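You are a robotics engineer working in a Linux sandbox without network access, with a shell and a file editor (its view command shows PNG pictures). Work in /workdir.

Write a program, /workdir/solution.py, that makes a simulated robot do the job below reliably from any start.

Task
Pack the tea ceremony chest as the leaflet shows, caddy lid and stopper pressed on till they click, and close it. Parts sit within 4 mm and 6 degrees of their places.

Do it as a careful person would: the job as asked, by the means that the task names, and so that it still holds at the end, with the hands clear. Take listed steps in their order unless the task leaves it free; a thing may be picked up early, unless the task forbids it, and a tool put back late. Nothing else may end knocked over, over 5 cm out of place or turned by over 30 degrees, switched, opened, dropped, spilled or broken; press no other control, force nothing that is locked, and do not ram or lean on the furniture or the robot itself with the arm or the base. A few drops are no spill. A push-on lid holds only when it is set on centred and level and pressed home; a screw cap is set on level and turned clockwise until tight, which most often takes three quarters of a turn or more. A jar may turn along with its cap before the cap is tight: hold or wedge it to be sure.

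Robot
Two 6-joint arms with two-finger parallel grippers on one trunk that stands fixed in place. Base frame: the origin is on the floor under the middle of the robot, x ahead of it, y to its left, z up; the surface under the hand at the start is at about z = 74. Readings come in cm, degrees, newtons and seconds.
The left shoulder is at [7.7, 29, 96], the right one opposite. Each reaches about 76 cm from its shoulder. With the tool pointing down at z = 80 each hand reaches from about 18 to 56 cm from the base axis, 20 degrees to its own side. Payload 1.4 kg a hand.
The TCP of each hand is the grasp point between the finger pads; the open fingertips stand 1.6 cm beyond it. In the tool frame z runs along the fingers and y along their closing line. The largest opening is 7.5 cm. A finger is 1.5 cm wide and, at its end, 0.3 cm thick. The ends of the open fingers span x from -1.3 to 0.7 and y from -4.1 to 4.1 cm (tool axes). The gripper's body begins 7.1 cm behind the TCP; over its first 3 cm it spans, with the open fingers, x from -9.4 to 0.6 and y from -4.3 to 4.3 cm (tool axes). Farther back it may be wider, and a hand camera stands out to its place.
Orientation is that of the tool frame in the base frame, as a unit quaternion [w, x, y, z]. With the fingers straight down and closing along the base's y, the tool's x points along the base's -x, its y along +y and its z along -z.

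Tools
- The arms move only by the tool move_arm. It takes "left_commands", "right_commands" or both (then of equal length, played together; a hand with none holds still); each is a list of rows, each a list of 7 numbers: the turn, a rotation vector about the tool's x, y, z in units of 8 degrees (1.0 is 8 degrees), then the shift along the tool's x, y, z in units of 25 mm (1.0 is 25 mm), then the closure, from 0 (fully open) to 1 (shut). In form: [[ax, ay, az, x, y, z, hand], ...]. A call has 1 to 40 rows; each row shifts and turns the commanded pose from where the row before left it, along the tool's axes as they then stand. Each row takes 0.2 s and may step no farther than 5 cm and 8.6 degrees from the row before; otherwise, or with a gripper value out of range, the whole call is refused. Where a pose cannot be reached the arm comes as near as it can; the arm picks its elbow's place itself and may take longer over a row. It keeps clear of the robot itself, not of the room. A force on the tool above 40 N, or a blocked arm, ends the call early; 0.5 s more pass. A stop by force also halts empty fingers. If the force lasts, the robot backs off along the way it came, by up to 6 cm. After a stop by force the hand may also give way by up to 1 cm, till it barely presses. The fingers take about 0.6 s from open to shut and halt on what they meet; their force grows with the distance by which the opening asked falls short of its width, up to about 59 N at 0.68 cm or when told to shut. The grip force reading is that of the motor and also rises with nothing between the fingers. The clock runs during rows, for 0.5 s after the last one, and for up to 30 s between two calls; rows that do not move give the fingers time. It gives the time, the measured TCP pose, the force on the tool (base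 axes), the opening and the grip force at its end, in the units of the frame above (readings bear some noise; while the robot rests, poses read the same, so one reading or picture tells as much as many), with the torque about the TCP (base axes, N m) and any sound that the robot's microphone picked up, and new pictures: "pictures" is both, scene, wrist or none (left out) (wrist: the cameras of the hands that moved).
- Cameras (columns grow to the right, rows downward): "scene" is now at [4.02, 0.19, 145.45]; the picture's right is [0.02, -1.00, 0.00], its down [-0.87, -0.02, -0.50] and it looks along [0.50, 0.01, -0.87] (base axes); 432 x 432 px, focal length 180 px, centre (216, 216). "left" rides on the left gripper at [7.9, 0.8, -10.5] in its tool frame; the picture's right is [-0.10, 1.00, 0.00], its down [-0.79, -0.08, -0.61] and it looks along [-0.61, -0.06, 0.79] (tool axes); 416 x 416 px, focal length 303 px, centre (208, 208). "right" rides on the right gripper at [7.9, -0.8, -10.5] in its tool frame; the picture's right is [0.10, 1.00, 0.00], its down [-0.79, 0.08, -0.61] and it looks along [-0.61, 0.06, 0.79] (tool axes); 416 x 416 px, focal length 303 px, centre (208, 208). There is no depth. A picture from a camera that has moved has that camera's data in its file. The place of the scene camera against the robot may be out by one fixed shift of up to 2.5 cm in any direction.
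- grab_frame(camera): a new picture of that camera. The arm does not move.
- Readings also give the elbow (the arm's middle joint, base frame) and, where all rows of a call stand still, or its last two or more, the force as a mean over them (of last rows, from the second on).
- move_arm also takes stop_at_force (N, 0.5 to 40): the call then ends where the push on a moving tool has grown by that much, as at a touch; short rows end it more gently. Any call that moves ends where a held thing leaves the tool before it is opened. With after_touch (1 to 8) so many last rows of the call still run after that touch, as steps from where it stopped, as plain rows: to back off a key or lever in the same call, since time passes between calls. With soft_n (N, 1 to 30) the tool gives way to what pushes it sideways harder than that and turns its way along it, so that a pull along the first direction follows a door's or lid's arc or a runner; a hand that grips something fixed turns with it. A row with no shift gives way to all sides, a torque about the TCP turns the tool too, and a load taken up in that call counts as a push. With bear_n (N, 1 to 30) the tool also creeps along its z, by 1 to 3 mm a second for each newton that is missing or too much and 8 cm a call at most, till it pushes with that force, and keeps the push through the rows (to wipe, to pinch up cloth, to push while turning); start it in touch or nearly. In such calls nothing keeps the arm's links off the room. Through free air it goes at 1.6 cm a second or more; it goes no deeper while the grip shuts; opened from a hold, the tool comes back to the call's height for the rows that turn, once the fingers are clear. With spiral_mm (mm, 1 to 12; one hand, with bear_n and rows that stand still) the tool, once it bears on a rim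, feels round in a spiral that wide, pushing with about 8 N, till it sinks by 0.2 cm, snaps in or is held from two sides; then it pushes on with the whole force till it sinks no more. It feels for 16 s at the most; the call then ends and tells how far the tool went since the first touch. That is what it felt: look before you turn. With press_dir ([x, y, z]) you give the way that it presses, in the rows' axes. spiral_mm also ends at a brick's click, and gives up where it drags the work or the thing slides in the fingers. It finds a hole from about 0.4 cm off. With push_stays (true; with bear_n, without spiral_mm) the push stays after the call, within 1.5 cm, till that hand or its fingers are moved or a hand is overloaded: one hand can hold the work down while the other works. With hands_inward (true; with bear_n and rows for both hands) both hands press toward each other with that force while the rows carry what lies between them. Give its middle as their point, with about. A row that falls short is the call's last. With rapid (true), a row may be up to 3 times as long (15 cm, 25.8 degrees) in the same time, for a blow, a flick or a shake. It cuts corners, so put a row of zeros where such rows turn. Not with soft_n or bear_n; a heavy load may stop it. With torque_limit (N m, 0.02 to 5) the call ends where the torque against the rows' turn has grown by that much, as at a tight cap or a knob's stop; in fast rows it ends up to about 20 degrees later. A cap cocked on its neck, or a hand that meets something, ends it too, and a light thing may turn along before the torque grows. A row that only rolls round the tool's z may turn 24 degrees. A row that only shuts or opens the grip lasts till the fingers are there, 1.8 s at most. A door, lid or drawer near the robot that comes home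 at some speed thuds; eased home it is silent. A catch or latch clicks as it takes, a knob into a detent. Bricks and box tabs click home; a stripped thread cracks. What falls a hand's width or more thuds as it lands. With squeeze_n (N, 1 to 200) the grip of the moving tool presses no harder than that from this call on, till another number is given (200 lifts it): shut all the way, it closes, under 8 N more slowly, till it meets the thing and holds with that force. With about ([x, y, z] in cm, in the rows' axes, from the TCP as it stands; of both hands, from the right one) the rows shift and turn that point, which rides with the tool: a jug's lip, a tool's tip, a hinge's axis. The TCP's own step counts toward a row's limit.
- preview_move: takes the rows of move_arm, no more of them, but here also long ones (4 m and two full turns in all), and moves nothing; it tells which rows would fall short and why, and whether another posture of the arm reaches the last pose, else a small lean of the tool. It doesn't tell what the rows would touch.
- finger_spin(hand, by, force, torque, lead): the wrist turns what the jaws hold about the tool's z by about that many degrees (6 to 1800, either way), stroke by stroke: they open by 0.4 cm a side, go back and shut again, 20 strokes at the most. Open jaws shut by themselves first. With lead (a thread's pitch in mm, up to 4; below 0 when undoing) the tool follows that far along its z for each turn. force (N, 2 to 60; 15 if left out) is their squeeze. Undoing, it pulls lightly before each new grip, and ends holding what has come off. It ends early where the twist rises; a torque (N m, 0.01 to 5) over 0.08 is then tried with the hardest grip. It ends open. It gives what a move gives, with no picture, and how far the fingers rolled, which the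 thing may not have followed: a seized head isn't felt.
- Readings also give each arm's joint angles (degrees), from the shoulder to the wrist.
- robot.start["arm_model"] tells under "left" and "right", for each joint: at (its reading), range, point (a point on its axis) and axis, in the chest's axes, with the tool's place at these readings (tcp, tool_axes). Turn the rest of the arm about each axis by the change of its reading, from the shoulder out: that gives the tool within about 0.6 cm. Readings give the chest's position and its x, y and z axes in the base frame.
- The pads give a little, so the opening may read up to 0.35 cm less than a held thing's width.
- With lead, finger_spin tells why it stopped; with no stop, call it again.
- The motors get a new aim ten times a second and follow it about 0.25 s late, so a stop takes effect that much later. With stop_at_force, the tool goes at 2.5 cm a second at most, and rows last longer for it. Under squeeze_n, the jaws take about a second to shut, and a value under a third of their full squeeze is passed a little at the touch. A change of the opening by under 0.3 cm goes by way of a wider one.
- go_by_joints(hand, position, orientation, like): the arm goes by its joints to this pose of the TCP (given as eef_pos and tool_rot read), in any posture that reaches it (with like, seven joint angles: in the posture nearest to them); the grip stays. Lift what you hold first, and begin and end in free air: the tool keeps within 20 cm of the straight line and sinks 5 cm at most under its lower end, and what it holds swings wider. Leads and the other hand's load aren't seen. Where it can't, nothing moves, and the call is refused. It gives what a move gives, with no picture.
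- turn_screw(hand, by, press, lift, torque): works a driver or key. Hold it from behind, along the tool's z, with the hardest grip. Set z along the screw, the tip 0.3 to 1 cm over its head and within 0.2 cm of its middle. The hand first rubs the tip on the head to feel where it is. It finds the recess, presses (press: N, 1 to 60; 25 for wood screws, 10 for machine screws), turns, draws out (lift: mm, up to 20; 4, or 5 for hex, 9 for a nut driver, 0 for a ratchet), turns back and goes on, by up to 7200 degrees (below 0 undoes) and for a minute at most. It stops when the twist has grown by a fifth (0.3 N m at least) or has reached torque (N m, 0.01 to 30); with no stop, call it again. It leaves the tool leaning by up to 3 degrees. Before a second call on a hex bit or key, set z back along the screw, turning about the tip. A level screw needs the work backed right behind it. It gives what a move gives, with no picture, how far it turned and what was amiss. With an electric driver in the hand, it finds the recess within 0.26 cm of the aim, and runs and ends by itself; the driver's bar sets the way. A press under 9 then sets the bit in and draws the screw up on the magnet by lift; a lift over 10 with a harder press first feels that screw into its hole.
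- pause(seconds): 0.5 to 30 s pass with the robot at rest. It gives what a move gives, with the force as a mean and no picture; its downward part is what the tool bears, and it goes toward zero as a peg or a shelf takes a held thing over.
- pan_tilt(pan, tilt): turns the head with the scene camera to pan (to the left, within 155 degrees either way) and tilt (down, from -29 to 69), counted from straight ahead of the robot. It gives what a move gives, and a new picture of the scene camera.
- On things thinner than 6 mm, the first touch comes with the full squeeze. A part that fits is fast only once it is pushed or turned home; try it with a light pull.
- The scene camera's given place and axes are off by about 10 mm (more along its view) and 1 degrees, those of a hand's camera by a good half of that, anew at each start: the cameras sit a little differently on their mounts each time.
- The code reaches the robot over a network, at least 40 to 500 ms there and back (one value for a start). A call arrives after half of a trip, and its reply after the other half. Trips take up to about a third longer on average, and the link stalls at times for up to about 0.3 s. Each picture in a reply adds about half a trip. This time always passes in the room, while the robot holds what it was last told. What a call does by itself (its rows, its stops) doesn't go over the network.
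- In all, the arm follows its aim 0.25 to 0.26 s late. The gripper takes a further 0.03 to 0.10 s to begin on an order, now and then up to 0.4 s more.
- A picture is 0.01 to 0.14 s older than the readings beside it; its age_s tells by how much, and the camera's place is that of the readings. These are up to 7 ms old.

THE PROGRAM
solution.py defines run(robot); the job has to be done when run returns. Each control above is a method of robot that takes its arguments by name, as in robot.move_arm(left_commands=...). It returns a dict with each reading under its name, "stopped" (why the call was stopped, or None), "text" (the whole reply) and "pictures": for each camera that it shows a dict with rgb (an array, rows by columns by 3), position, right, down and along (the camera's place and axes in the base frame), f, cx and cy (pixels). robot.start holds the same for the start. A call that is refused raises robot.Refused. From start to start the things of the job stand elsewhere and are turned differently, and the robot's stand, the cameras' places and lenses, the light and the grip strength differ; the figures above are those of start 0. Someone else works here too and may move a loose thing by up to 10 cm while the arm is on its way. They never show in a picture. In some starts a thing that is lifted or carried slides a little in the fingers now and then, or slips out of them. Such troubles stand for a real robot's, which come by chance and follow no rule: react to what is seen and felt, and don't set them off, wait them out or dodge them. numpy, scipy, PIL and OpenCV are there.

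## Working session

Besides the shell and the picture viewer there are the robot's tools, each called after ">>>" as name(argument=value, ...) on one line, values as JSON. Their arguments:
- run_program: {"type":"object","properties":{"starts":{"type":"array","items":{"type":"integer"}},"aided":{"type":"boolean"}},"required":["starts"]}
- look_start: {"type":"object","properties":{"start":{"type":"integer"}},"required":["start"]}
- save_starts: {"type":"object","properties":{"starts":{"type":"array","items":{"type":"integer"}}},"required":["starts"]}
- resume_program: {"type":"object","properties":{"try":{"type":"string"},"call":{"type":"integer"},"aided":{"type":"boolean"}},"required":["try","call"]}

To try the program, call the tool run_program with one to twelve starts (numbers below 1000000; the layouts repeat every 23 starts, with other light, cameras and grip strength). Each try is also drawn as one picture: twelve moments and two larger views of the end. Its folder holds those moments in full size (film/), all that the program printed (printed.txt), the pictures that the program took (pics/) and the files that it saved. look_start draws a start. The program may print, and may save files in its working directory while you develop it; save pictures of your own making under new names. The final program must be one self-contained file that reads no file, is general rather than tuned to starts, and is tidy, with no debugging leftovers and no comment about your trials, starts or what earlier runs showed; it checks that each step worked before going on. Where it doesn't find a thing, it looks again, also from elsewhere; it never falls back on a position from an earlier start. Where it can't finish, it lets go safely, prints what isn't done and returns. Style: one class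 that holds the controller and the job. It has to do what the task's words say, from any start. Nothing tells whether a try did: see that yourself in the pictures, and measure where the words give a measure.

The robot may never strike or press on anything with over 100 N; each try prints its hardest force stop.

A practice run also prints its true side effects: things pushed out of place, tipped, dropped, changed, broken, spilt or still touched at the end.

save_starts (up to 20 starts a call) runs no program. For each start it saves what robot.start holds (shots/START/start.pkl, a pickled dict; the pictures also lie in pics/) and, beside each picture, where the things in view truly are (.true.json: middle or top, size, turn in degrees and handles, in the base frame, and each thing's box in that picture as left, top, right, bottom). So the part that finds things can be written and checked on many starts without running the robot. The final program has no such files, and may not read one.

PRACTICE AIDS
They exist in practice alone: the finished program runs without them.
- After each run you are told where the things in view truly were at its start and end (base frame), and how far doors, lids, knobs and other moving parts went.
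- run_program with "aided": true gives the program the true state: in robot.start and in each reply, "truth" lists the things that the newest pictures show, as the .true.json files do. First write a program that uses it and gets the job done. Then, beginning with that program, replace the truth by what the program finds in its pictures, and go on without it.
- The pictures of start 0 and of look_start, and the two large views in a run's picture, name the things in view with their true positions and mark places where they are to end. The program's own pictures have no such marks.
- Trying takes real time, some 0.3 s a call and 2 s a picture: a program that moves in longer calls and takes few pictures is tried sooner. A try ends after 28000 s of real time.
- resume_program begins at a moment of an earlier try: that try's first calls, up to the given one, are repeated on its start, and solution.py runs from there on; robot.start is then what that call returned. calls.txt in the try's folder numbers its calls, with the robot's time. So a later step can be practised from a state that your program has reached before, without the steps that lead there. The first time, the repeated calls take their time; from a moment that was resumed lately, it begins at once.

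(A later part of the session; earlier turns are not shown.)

View /workdir/tmp/m.png

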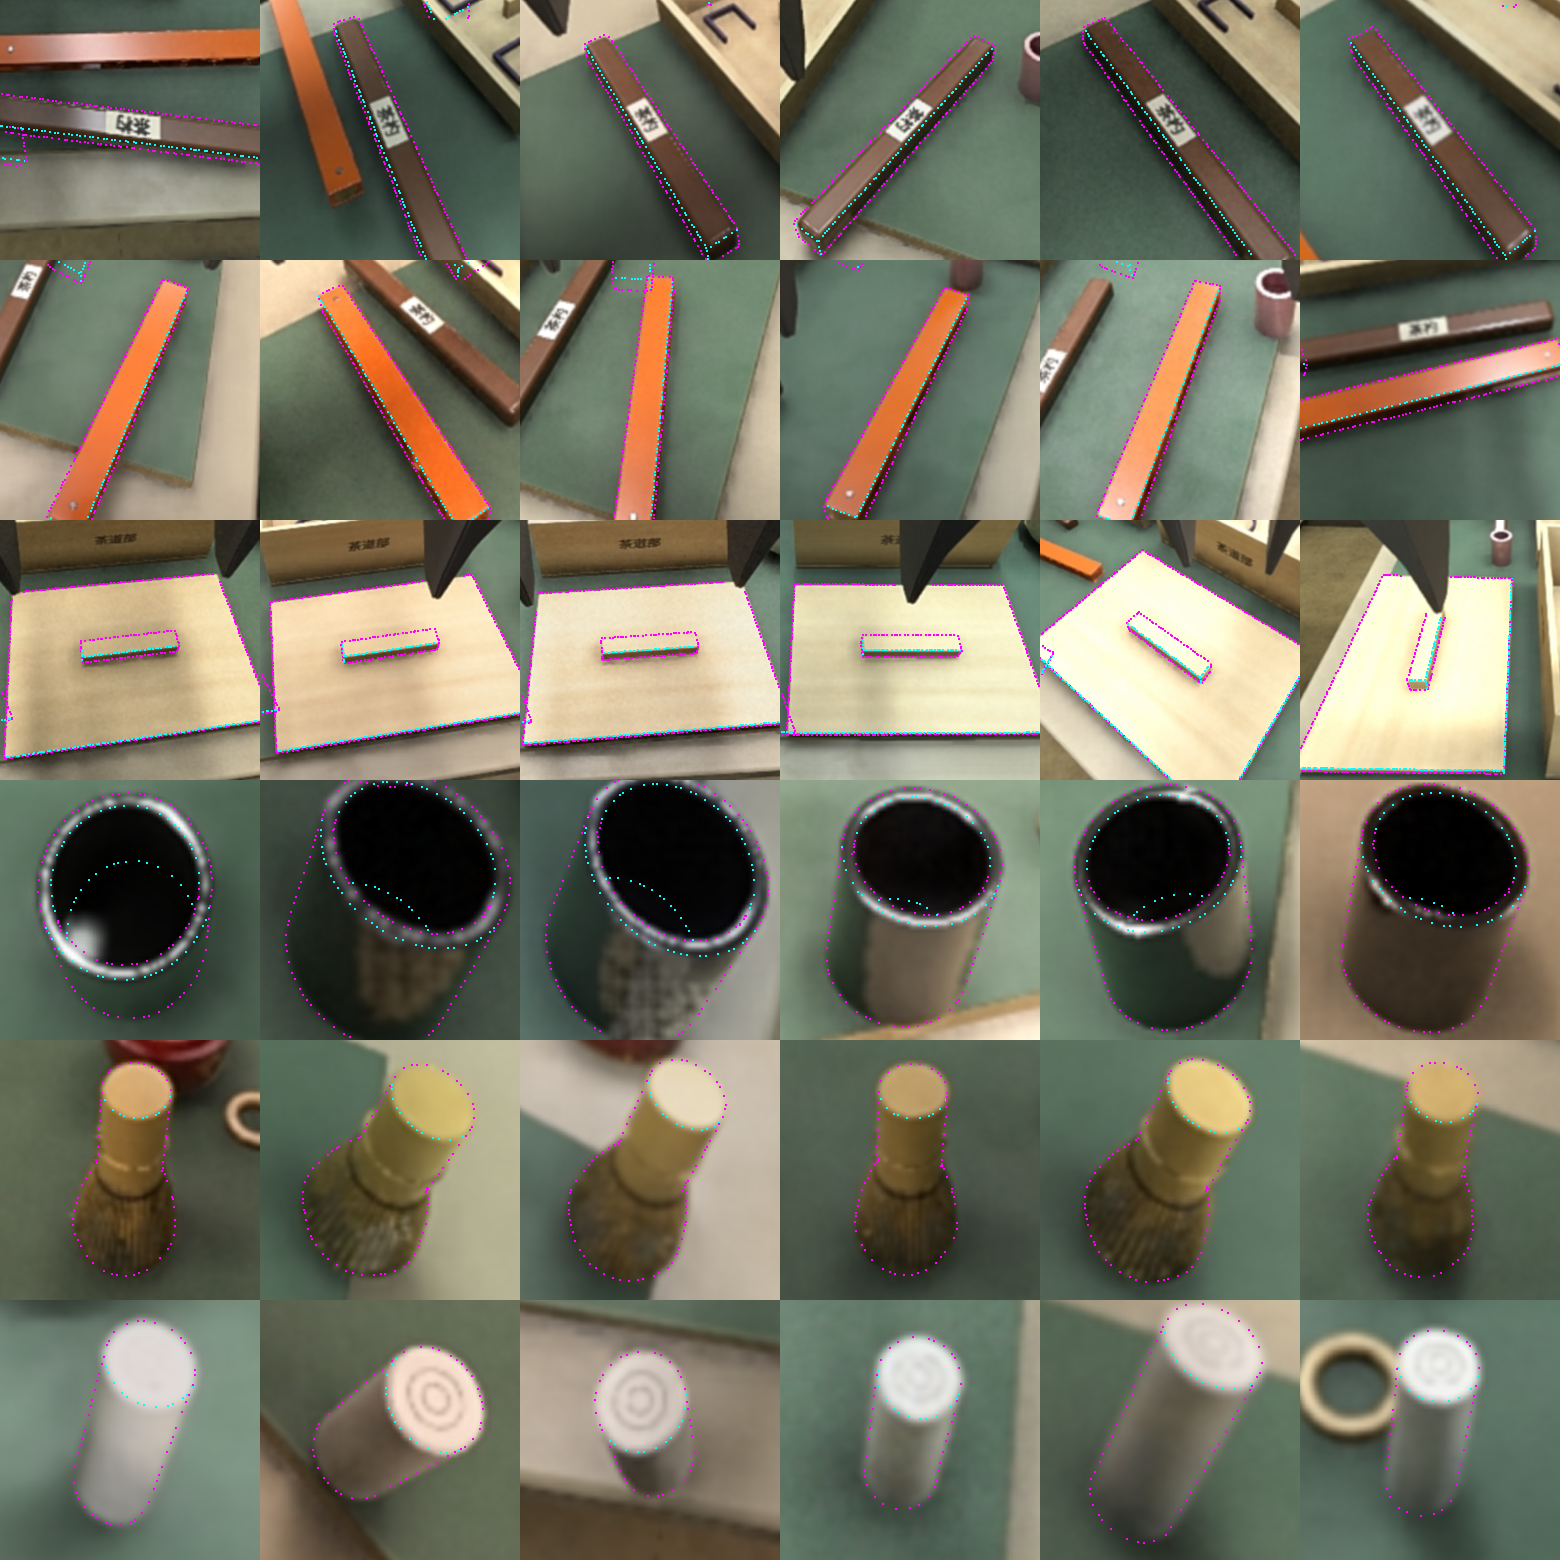

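```bash
cd /workdir && ls -la src tools && wc -l src/* && cat src/a_geom.py
```

```text
src:
total 92
drwxr-xr-x  2 agent agent  4096 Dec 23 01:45 .
drwxr-xr-x 11 agent agent  4096 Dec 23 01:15 ..
-rw-r--r--  1 agent agent 12878 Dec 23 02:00 a_geom.py
-rw-r--r--  1 agent agent  2706 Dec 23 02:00 b_parts.py
-rw-r--r--  1 agent agent  1854 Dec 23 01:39 c_colour.py
-rw-r--r--  1 agent agent  9282 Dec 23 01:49 c_vision.py
-rw-r--r--  1 agent agent  5796 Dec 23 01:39 c_where.py
-rw-r--r--  1 agent agent  4454 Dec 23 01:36 d_paths.py
-rw-r--r--  1 agent agent  1495 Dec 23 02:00 e_class.py
-rw-r--r--  1 agent agent  4728 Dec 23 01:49 f_belief.py
-rw-r--r--  1 agent agent  5800 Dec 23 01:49 f_seeing.py
-rw-r--r--  1 agent agent  3994 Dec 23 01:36 g_motion.py
-rw-r--r--  1 agent agent   727 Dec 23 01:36 y_job.py
-rw-r--r--  1 agent agent   693 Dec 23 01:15 z_dev.py

tools:
total 132
drwxr-xr-x  2 agent agent 4096 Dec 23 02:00 .
drwxr-xr-x 11 agent agent 4096 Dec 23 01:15 ..
-rwxr-xr-x  1 agent agent  213 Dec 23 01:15 build.sh
-rw-r--r--  1 agent agent 1155 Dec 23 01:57 cache.py
-rw-r--r--  1 agent agent 5149 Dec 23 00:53 cal1.py
-rw-r--r--  1 agent agent 2176 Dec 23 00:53 cal2.py
-rw-r--r--  1 agent agent  956 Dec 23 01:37 closeups.py
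-rw-r--r--  1 agent agent 1631 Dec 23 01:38 colours.py
-rw-r--r--  1 agent agent 1925 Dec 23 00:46 dev.py
-rw-r--r--  1 agent agent 1894 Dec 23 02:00 edgestat.py
-rw-r--r--  1 agent agent 1464 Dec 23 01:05 fing.py
-rw-r--r--  1 agent agent 1052 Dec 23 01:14 fitfing.py
-rw-r--r--  1 agent agent 2885 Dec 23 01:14 fitfing2.py
-rw-r--r--  1 agent agent  797 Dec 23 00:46 fr.py
-rw-r--r--  1 agent agent  374 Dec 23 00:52 fr2.py
-rw-r--r--  1 agent agent  869 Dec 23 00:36 grid.py
-rw-r--r--  1 agent agent 1896 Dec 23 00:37 kin.py
-rw-r--r--  1 agent agent  934 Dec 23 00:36 kin0.py
-rw-r--r--  1 agent agent 1024 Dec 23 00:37 layouts.py
-rw-r--r--  1 agent agent  830 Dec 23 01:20 leads.py
-rw-r--r--  1 agent agent 2248 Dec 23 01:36 lib.py
-rw-r--r--  1 agent agent  334 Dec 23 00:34 mont.py
-rw-r--r--  1 agent agent  815 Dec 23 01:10 patch.py
-rw-r--r--  1 agent agent 1475 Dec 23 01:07 prof.py
-rw-r--r--  1 agent agent 3259 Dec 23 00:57 rect.py
-rw-r--r--  1 agent agent  855 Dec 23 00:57 rect2.py
-rw-r--r--  1 agent agent 1075 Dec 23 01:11 stiff.py
-rw-r--r--  1 agent agent 1127 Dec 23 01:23 stiff2.py
-rw-r--r--  1 agent agent 1404 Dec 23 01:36 t_filter.py
-rw-r--r--  1 agent agent 2329 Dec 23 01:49 t_find.py
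-rw-r--r--  1 agent agent 1867 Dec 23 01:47 t_hidden.py
-rw-r--r--  1 agent agent  629 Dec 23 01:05 tab.py
  308 src/a_geom.py
   34 src/b_parts.py
   37 src/c_colour.py
  185 src/c_vision.py
  113 src/c_where.py
   93 src/d_paths.py
   26 src/e_class.py
   92 src/f_belief.py
   99 src/f_seeing.py
   74 src/g_motion.py
   15 src/y_job.py
   18 src/z_dev.py
 1094 total
"""Pack the tea ceremony chest as its leaflet shows.

Lengths are in cm and angles in radians; a pose is a 4 x 4 matrix.  A part's own frame has its
origin in the middle of its underside, z up, and y along its long side.
"""
from functools import lru_cache
from types import SimpleNamespace as Record

import cv2
import numpy as np

DEG = np.pi / 180
UP = np.array([0.0, 0.0, 1.0])
TABLE = 74.0


# ---------------------------------------------------------------------------------- poses

def pose(at=(0, 0, 0), turn=(0, 0, 0)):
    """The pose with this origin and this rotation vector."""
    T = np.eye(4)
    T[:3, :3] = cv2.Rodrigues(np.array(turn, float))[0]
    T[:3, 3] = at
    return T


def yawed(angle, at=(0, 0, 0)):
    return pose(at, (0, 0, angle))


def nudge(twist):
    """The pose that belongs to six numbers: a shift and a rotation vector."""
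    return pose(twist[:3], twist[3:])


def twist_of(T):
    return np.r_[T[:3, 3], cv2.Rodrigues(T[:3, :3].copy())[0].ravel()]


def inverse(T):
    return np.linalg.inv(T)


def shifted(T, by):
    return pose(by) @ T


def placed(T, at):
    return shifted(T, at - T[:3, 3])


def apply(T, points):
    """Points carried by a pose, or by each pose of a stack."""
    return points @ np.swapaxes(T[..., :3, :3], -1, -2) + (T[..., None, :3, 3] if T.ndim > 2 else T[:3, 3])


def adjoint(T):
    """The matrix that takes a small twist from the frame T to the frame that T is given in."""
    R = T[:3, :3]
    return np.block([[R, np.cross(T[:3, 3], R.T).T], [np.zeros((3, 3)), R]])


def norm(v):
    return np.linalg.norm(v, axis=-1)


def unit(v):
    return v / np.maximum(norm(v), 1e-9)[..., None]


def wrap(angle):
    return (angle + np.pi) % (2 * np.pi) - np.pi


@lru_cache(None)
def directions(count):
    """Unit vectors spread evenly over the sphere."""
    z, angle = np.linspace(1, -1, count), np.arange(count) * 2.399963
    return np.c_[np.sqrt(1 - z * z) * np.cos(angle), np.sqrt(1 - z * z) * np.sin(angle), z]


def yaw_of(T):
    return np.arctan2(-T[..., 0, 1], T[..., 1, 1])


def tilt_of(T):
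    return np.arccos(np.clip(T[..., 2, 2], -1, 1))


def swung(T, old, new):
    """T turned about its own origin by the least turn that takes the direction old to new."""
    axis = np.cross(old, new)
    return placed(pose(turn=unit(axis) * np.arctan2(norm(axis), np.dot(old, new))) @ T, T[:3, 3])


# ----------------------------------------------------------------------------------- arms

SIDE = {"left": 1, "right": -1}
OTHER = {"left": "right", "right": "left"}
JOINT_LOW = np.array([-148, -88, 14, -88, 2, -118]) * DEG
JOINT_HIGH = np.array([173, 118, 175, 88, 178, 118]) * DEG
WRIST = np.array([-4.4, 0.0, -16.63])
LINK_MASS = np.array([0.0, 1.4, 1.0, 0.45, 0.4, 0.75])

# Cuts through a finger in tool axes: z, back x, front x, inner y and outer y (from the pad).
FINGER = np.array([
    [1.58, 0.05, 0.54, 0.00, 0.12],
    [1.35, -0.42, 0.71, 0.00, 0.24],
    [0.20, -1.54, 0.71, 0.00, 0.45],
    [-1.0, -2.52, 0.72, 0.04, 0.65],
    [-1.7, -3.19, 0.73, 0.09, 0.84],
    [-2.3, -3.70, 0.73, 0.12, 1.11],
    [-3.5, -4.71, 0.74, 0.18, 1.60],
    [-4.8, -6.02, 0.75, 0.26, 2.13],
    [-5.7, -7.30, 0.75, 0.30, 2.50],
    [-7.1, -9.40, 0.75, 0.35, 2.60]])

RAIL = np.array([[x, y, z] for x in (-9.4, 0.75) for y in (-4.6, 4.6) for z in (-7.0, -10.0)])

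# Balls (x, y, z, radius) that cover the rest of a hand: its rail, its motor and its camera.
HAND_BALLS = np.array(
    [[x, y, -8.4, 1.6] for x in (-8.0, -5.6, -3.2, -0.8) for y in (-3, -1, 1, 3)]
    + [[-4.4, 0, z, 3.4] for z in (-11.5, -14.0, -16.6)]
    + [[x, 0, -10.5, 1.0] for x in (1.5, 3.0, 4.5, 6.0)] + [[7.9, 0, -10.5, 1.7]])


def shoulder(hand):
    return np.array([6.0, 30.0 * SIDE[hand], 96.0])


def aim(at, heading, pitch, roll=0.0):
    """A tool pose: fingers down, leaned by pitch towards the heading, the camera trailing."""
    return yawed(heading, at) @ pose(turn=(roll, 0, 0)) @ pose(turn=(0, np.pi - pitch, 0))


def forward(hand, q):
    """Tool pose, points on the joint axes, and each joint's twist in the base frame."""
    s = SIDE[hand]
    points = shoulder(hand) + [[0, 0, 0], [2, 0, 0], [2, 0, 26.4], [-4, 0, 50.9], [-4, 0, 58.3], [-4, 0, 58.3]]
    axes = np.array([[0, 0, -s], [0, 1, 0], [0, 1, 0], [0, 1, 0], [-s, 0, 0], [0, 1, 0]], float)
    tool = pose(points[5], (s * np.pi / 2, 0, 0)) @ pose(-WRIST)
    T = np.eye(4)
    for j in range(6):
        step = pose(points[j], axes[j] * q[j])
        step[:3, 3] -= step[:3, :3] @ points[j]
        points[j], axes[j] = apply(T, points[j]), T[:3, :3] @ axes[j]
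        T = T @ step
    return T @ tool, points, np.hstack([np.cross(points, axes), axes]).T


def joints_for(hand, T):
    """Joint angles for a tool pose or a stack of them; NaN where the arm is too short."""
    s = SIDE[hand]
    R = T[..., :3, :3]
    wrist = T[..., :3, 3] + R @ WRIST - shoulder(hand)
    bearing = np.arctan2(wrist[..., 1], wrist[..., 0])
    cos, sin = np.cos(bearing)[..., None], np.sin(bearing)[..., None]
    out, across = cos * R[..., 0, :] + sin * R[..., 1, :], cos * R[..., 1, :] - sin * R[..., 0, :]
    slope = np.arctan2(out[..., 2], R[..., 2, 2])
    level = np.cos(slope)[..., None] * out - np.sin(slope)[..., None] * R[..., 2, :]
    u, v = norm(wrist[..., :2]) - 2 - 7.4 * np.sin(slope), wrist[..., 2] - 7.4 * np.cos(slope)
    upper, fore = 26.4, np.hypot(6, 24.5)
    with np.errstate(invalid="ignore"):
        bend = np.arccos((u * u + v * v - upper ** 2 - fore ** 2) / (2 * upper * fore))
    lift = np.arctan2(u, v) - np.arctan2(fore * np.sin(bend), upper + fore * np.cos(bend))
    elbow = bend + np.arctan2(6, 24.5)
    return np.stack([-s * bearing, lift, elbow, wrap(slope - lift - elbow),
                     np.arccos(np.clip(-s * across[..., 2], -1, 1)),
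                     np.arctan2(s * level[..., 1], level[..., 0])], -1)


def joint_room(q):
    """How far the joints are from their nearest limit."""
    return np.nan_to_num(np.minimum(q - JOINT_LOW, JOINT_HIGH - q).min(-1), nan=-1.0)


def strains(hand, q, play):
    """What sets each link off its motor's reading: a constant, gear play, and its load's size and side."""
    tool, points, twists = forward(hand, q)
    middles = np.vstack([points[0], (points[1:5] + points[2:]) / 2, apply(tool, np.array([-3.5, 0, -10]))])
    rise = twists[2] + np.outer(middles[:, 1], twists[3]) - np.outer(middles[:, 0], twists[4])
    load = 0.0981 * LINK_MASS @ np.tril(rise)
    side = np.tanh(load / 0.1)
    return np.array([np.ones(6), play * (1 - abs(side)), load, side])


def finger_cuts(opening, side):
    """The corners of one finger, cut by cut."""
    z, back, front, inner, outer = FINGER.T
    corners = [(back, inner), (back, outer), (front, outer), (front, inner)][::side]
    return np.stack([np.c_[x, side * (opening / 2 + y), z] for x, y in corners], 1)


def hand_balls(opening):
    """Balls that cover a whole hand; those along the fingers have no radius."""
    z = np.array([1.55, 1.0, 0.4, -0.3, -1.0, -1.7, -2.4, -3.1, -3.8, -4.5, -5.2, -6.1, -7.1])
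    back, front, inner, outer = (np.interp(-z, -FINGER[:, 0], column) for column in FINGER.T[1:])
    return np.vstack([np.c_[back + t * (front - back), side * (opening / 2 + y), z, 0 * z]
                      for side in (1, -1) for t in (0, 0.5, 1) for y in (inner, outer)] + [HAND_BALLS])


def arm_balls(hand, q):
    """Balls in the base frame that cover an arm up to its fingers."""
    tool, points, _ = forward(hand, q)
    links = np.vstack([np.linspace(points[j], points[j + 1], n) for j, n in ((1, 9), (2, 9), (3, 3))])
    return np.vstack([np.c_[links, np.full(len(links), 4.5)],
                      np.c_[apply(tool, HAND_BALLS[:, :3]), HAND_BALLS[:, 3]]])


# --------------------------------------------------------------------------------- shapes

CELL = 0.025
RIM = 3.0


def loft_edges(rings):
    """Short pieces of the edges of a body that is given as rings of corners.

    A row holds: the middle, the piece as a vector, the normals of both faces, a rank in 0..1
    for thinning out, and how much colour counts.
    """
    turned = np.roll(rings, -1, 1)
    normals = unit(np.cross(turned[1:] - rings[:-1], rings[1:] - turned[:-1]))
    around = np.concatenate([rings[1:-1], turned[1:-1], normals[:-1], normals[1:]], -1)
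    along = np.concatenate([rings[:-1], rings[1:], np.roll(normals, 1, 1), normals], -1)
    lines = np.vstack([around.reshape(-1, 12), along.reshape(-1, 12)])
    lines = lines[norm(lines[:, 6:9] - lines[:, 9:]) > 0.01]
    count = np.ceil(norm(lines[:, 3:6] - lines[:, :3]) / 0.15).astype(int)
    index = np.arange(count.sum()) - np.repeat(np.cumsum(count) - count, count)
    lines, count = np.repeat(lines, count, 0), np.repeat(count, count)
    piece = (lines[:, 3:6] - lines[:, :3]) / count[:, None]
    return np.c_[lines[:, :3] + (index[:, None] + 0.5) * piece, piece, lines[:, 6:],
                 np.arange(len(lines)) * 0.618034 % 1, 0 * count]


def solid(profile, at=(0, 0), stretch=None, gap=-99.0, looks=None):
    """A profile of (radius, height) points swept round a circle.

    With stretch it goes round a rectangle whose half length is the radius plus stretch; gap
    leaves out the middle of that length.  Looks is another profile to take the visible edges from.
    """
    profile, at = np.array(profile, float), np.r_[at, 0.0]
    sides = 48 if stretch is None else 4
    angle = (np.arange(sides) + 0.5) * 2 * np.pi / sides
    r, z = (np.array(looks or profile) / (1 if stretch is None else np.sqrt(0.5), 1)).T[..., None]
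    edges = loft_edges(at + np.stack([r * np.cos(angle), r * np.sin(angle)
                                      + (stretch or 0) * np.sign(np.sin(angle)), z.clip(0.07) + 0 * angle], -1))
    radius, top = profile.max(0)
    inside = np.zeros((int((top + 2 * RIM) / CELL), int((radius + RIM) / CELL)), np.uint8)
    cv2.fillPoly(inside, [np.round((profile + [0, RIM]) / CELL).astype(np.int32)], 1)
    field = CELL * (cv2.distanceTransform(1 - inside, cv2.DIST_L2, 5)
                    - np.maximum(cv2.distanceTransform(inside, cv2.DIST_L2, 5) - 1, 0))
    half = np.array([radius, radius + (stretch or 0), 0])
    return Record(at=at, stretch=stretch, gap=gap, field=field, edges=edges[abs(edges[:, 1]) > gap],
                  low=at - half + UP * profile[:, 1].min(), high=at + half + UP * top)


def solid_distance(body, points):
    """Signed distance from a solid, good up to RIM."""
    x, y = abs(points[..., 0] - body.at[0]), abs(points[..., 1] - body.at[1])
    r = np.hypot(x, y) if body.stretch is None else np.maximum(x, y - body.stretch)
    row = np.clip((points[..., 2] + RIM) / CELL + 0.5, 0, body.field.shape[0] - 1).astype(int)
    column = np.minimum(r / CELL + 0.5, body.field.shape[1] - 1).astype(int)
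    return np.maximum(body.field[row, column], body.gap - y)


def distance(name, T, points):
    """Signed distance of points from a part that has the pose T."""
    shape, local = PARTS[name], apply(inverse(T), points)
    result = np.full(local.shape[:-1], RIM)
    near = ((local > shape.low - RIM) & (local < shape.high + RIM)).all(-1)
    result[near] = np.min([solid_distance(body, local[near]) for body in shape.solids], 0)
    return np.minimum(result, RIM)


def hides(name, T, points, eye):
    """Which of the points a part hides from the eye."""
    start, result = apply(inverse(T), points), np.zeros(len(points), bool)
    ray = apply(inverse(T), eye) - start + 1e-9
    steps = 0.5 - 0.5 * np.cos(np.linspace(0.1, np.pi - 0.1, 30))
    for body in PARTS[name].solids:
        a, b = (body.low - start) / ray, (body.high - start) / ray
        enter, leave = np.minimum(a, b).max(1).clip(0), np.maximum(a, b).min(1).clip(max=1)
        k = np.flatnonzero((leave > enter + 1e-4) & ~result)
        if len(k):
            t = enter[k, None] + (leave - enter)[k, None] * steps
            result[k] = solid_distance(body, start[k, None] + t[..., None] * ray[k, None]).min(1) < -0.03
    return result


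def ring(inner, outer, low, high, **where):
    return solid([(inner, low), (outer, low), (outer, high - 0.01), (outer - 0.01, high), (inner + 0.01, high),
                  (inner, high - 0.01), (inner, low), (outer, low)], **where)


def block(half, low, high, **where):
    return solid([(0, low), (half, low), (half, high), (0, high)], **where)


def part(colours, *solids, strict=0.6):
    """Solids joined into a part; strict tells how much the edges of the first one need its colours."""
    solids[0].edges[:, 13] = strict
    low, high = np.min([s.low for s in solids], 0), np.max([s.high for s in solids], 0)
    return Record(colours=colours.split(), solids=solids, edges=np.vstack([s.edges for s in solids]),
                  round=solids[0].stretch is None, low=low, high=high, middle=(low + high) / 2,
                  radius=norm(high - low) / 2)
```

```bash
cd /workdir && cat src/b_parts.py src/c_colour.py
```

```text
PARTS = {
    "board": part("green", block(17, 0, 1, stretch=20, looks=[(0, 0.99), (17, 1), (0, 1.01)]),
                  ring(1.0, 1.38, 1, 1.78, at=(-11.6, -17.05)), ring(0.62, 1.0, 1, 1.48, at=(-4.5, -32.6)), strict=0.95),
    "chest": part("wood", solid([(0, 0), (7.5, 0), (7.5, 8.6), (7.0, 8.6), (7.0, 0.62), (0, 0.62)], stretch=3.6),
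                  ring(2.34, 2.74, 0.7, 1.22, at=(0, 5.2)), ring(2.09, 2.49, 0.7, 1.22, at=(3.3, -6.6)),
                  ring(1.99, 2.39, 0.7, 1.22, at=(-3.3, -7.0)), ring(1.39, 1.79, 0.7, 1.22, at=(-4.0, -1.8))),
    "tier": part("wood", solid([(0, 0), (6.85, 0), (6.85, 0.55), (7.5, 0.55), (7.5, 3.2), (6.9, 3.2), (6.9, 0.62),
                                (0, 0.62)], stretch=3.6), block(0.3, 0.7, 2.48, stretch=5.7),
                 *(ring(1.05, 1.35, 0.7, 1.12, at=(x, 0), stretch=7.6, gap=6) for x in (-3.6, 3.6))),
    "lid": part("wood", solid([(0, 0), (6.85, 0), (6.85, 0.7), (7.5, 0.7), (7.5, 1.2), (0, 1.2)], stretch=3.6),
                block(0.75, 1.2, 2.55, stretch=3.7)),
    "bowl": part("celadon", solid([(0, 0), (2.25, 0), (2.25, 0.7), (3.55, 1.35), (4.44, 2.6), (4.72, 4.0), (4.8, 5.55),
                                   (4.38, 5.55), (4.3, 4.0), (4.0, 2.8), (3.3, 1.8), (2.2, 1.2), (0, 1.2)])),
    "pad": part("purple", block(2.1, 0, 0.88)),
    "jar": part("blue", solid([(0, 0), (1.88, 0), (1.87, 2.7), (1.5, 3.5), (1.0, 4.0), (1.0, 5.0), (0.67, 5.0),
                               (0.67, 0.3), (0, 0.3)])),
    "caddy": part("red tea", solid([(0, 0), (1.55, 0), (1.95, 0.7), (2.24, 2.0), (2.3, 2.7), (1.9, 2.7), (1.9, 3.15),
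                                    (0, 3.15)], looks=[(0, 0), (1.55, 0), (1.95, 0.7), (2.24, 2.0), (2.3, 2.69),
                                                       (1.95, 2.7), (1.66, 3.05), (1.66, 3.1), (0, 3.1)])),
    "cap": part("red", solid([(0, 0.6), (2.0, 0.6), (2.0, 0), (2.3, 0), (2.27, 1.0), (2.1, 1.58), (0.9, 1.92),
                              (0, 2.0)])),
    "fan": part("orange", block(0.9, 0, 1.6, stretch=7.6)),
    "holder": part("pink", solid([(0, 0), (1.28, 0), (1.3, 4.0), (0.99, 4.0), (0.99, 0.3), (0, 0.3)])),
    "case": part("brown", block(0.86, 0, 1.6, stretch=7.6)),
    "tube": part("black grey", solid([(0, 0), (1.97, 0), (1.98, 5.0), (1.69, 5.0), (1.69, 0.3), (0, 0.3)])),
    "whisk": part("straw", solid([(0, 0), (1.25, 0), (1.5, 0.85), (1.35, 1.9), (0.9, 3.5), (0.89, 6.8), (0, 6.8)])),
    "stopper": part("straw", solid([(0, 0), (0.55, 0), (0.55, 0.68), (0.88, 0.68), (0.89, 2.2), (0, 2.2)])),
    "linen": part("white", block(0.86, 0, 6.0), strict=0.3),
}

# The wooden boxes, each with the height of its upper rim.
RIMS = {"chest": 8.6, "tier": 3.2, "lid": 1.2}


# Ranges of log red/green, log blue/green and log brightness, once the board has BOARD_COLOUR.
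BOARD_COLOUR = np.array([103.0, 124.0, 109.0])
COLOURS = {
    "green": [(-0.35, -0.09), (-0.30, 0.02), (3.0, 5.2)],
    "wood": [(-0.03, 0.35), (-0.65, -0.03), (3.2, 9.0)],
    "celadon": [(-0.13, -0.02), (-0.26, 0.02), (4.1, 9.0)],
    "purple": [(0.12, 0.70), (0.22, 1.20), (2.5, 9.0)],
    "blue": [(-0.70, -0.02), (0.12, 1.20), (2.5, 9.0)],
    "tea": [(-0.50, -0.05), (-1.50, -0.45), (3.0, 9.0)],
    "red": [(0.55, 3.00), (-0.30, 0.08), (2.5, 9.0)],
    "orange": [(0.40, 1.00), (-1.80, -0.26), (3.0, 9.0)],
    "brown": [(0.14, 0.48), (-0.42, -0.07), (2.8, 5.0)],
    "pink": [(0.14, 0.75), (-0.10, 0.18), (3.0, 9.0)],
    "black": [(-0.40, 0.35), (-0.35, 0.35), (0.0, 3.6)],
    "grey": [(-0.12, 0.15), (-0.25, 0.25), (0.0, 4.5)],
    "straw": [(0.00, 0.50), (-1.20, -0.36), (3.4, 9.0)],
    "white": [(-0.06, 0.07), (-0.07, 0.12), (4.3, 9.0)],
}


def likeness(rgb, colours):
    """How well pixels agree with any of some named colours, in 0..1."""
    r, g, b = np.moveaxis(np.log(rgb + 8, dtype=np.float32), -1, 0)
    measures = (r - g, 0.04), (b - g, 0.04), ((r + g + b) / 3, 0.5)
    margins = [np.min([np.minimum(value - low, high - value) / soft
                       for (value, soft), (low, high) in zip(measures, COLOURS[colour])], 0) for colour in colours]
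    return np.clip(0.5 + np.max(margins, 0), 0, 1)


def white_balance(views):
    """Gains that give the green board its standard colour in one camera's views."""
    rgb = np.vstack([flatten(view, view.rgb, TABLE)[flatten(view, view.clear, TABLE) > 0.9] for view in views])
    r, g, b = np.log(rgb + 8).T
    green = (r + b - 2 * g < -0.22) & (r - g < -0.03) & (b - g > -0.35) & (g > 4)
    return BOARD_COLOUR / np.median(rgb[green], 0) if green.sum() > 200 else np.ones(3)
```

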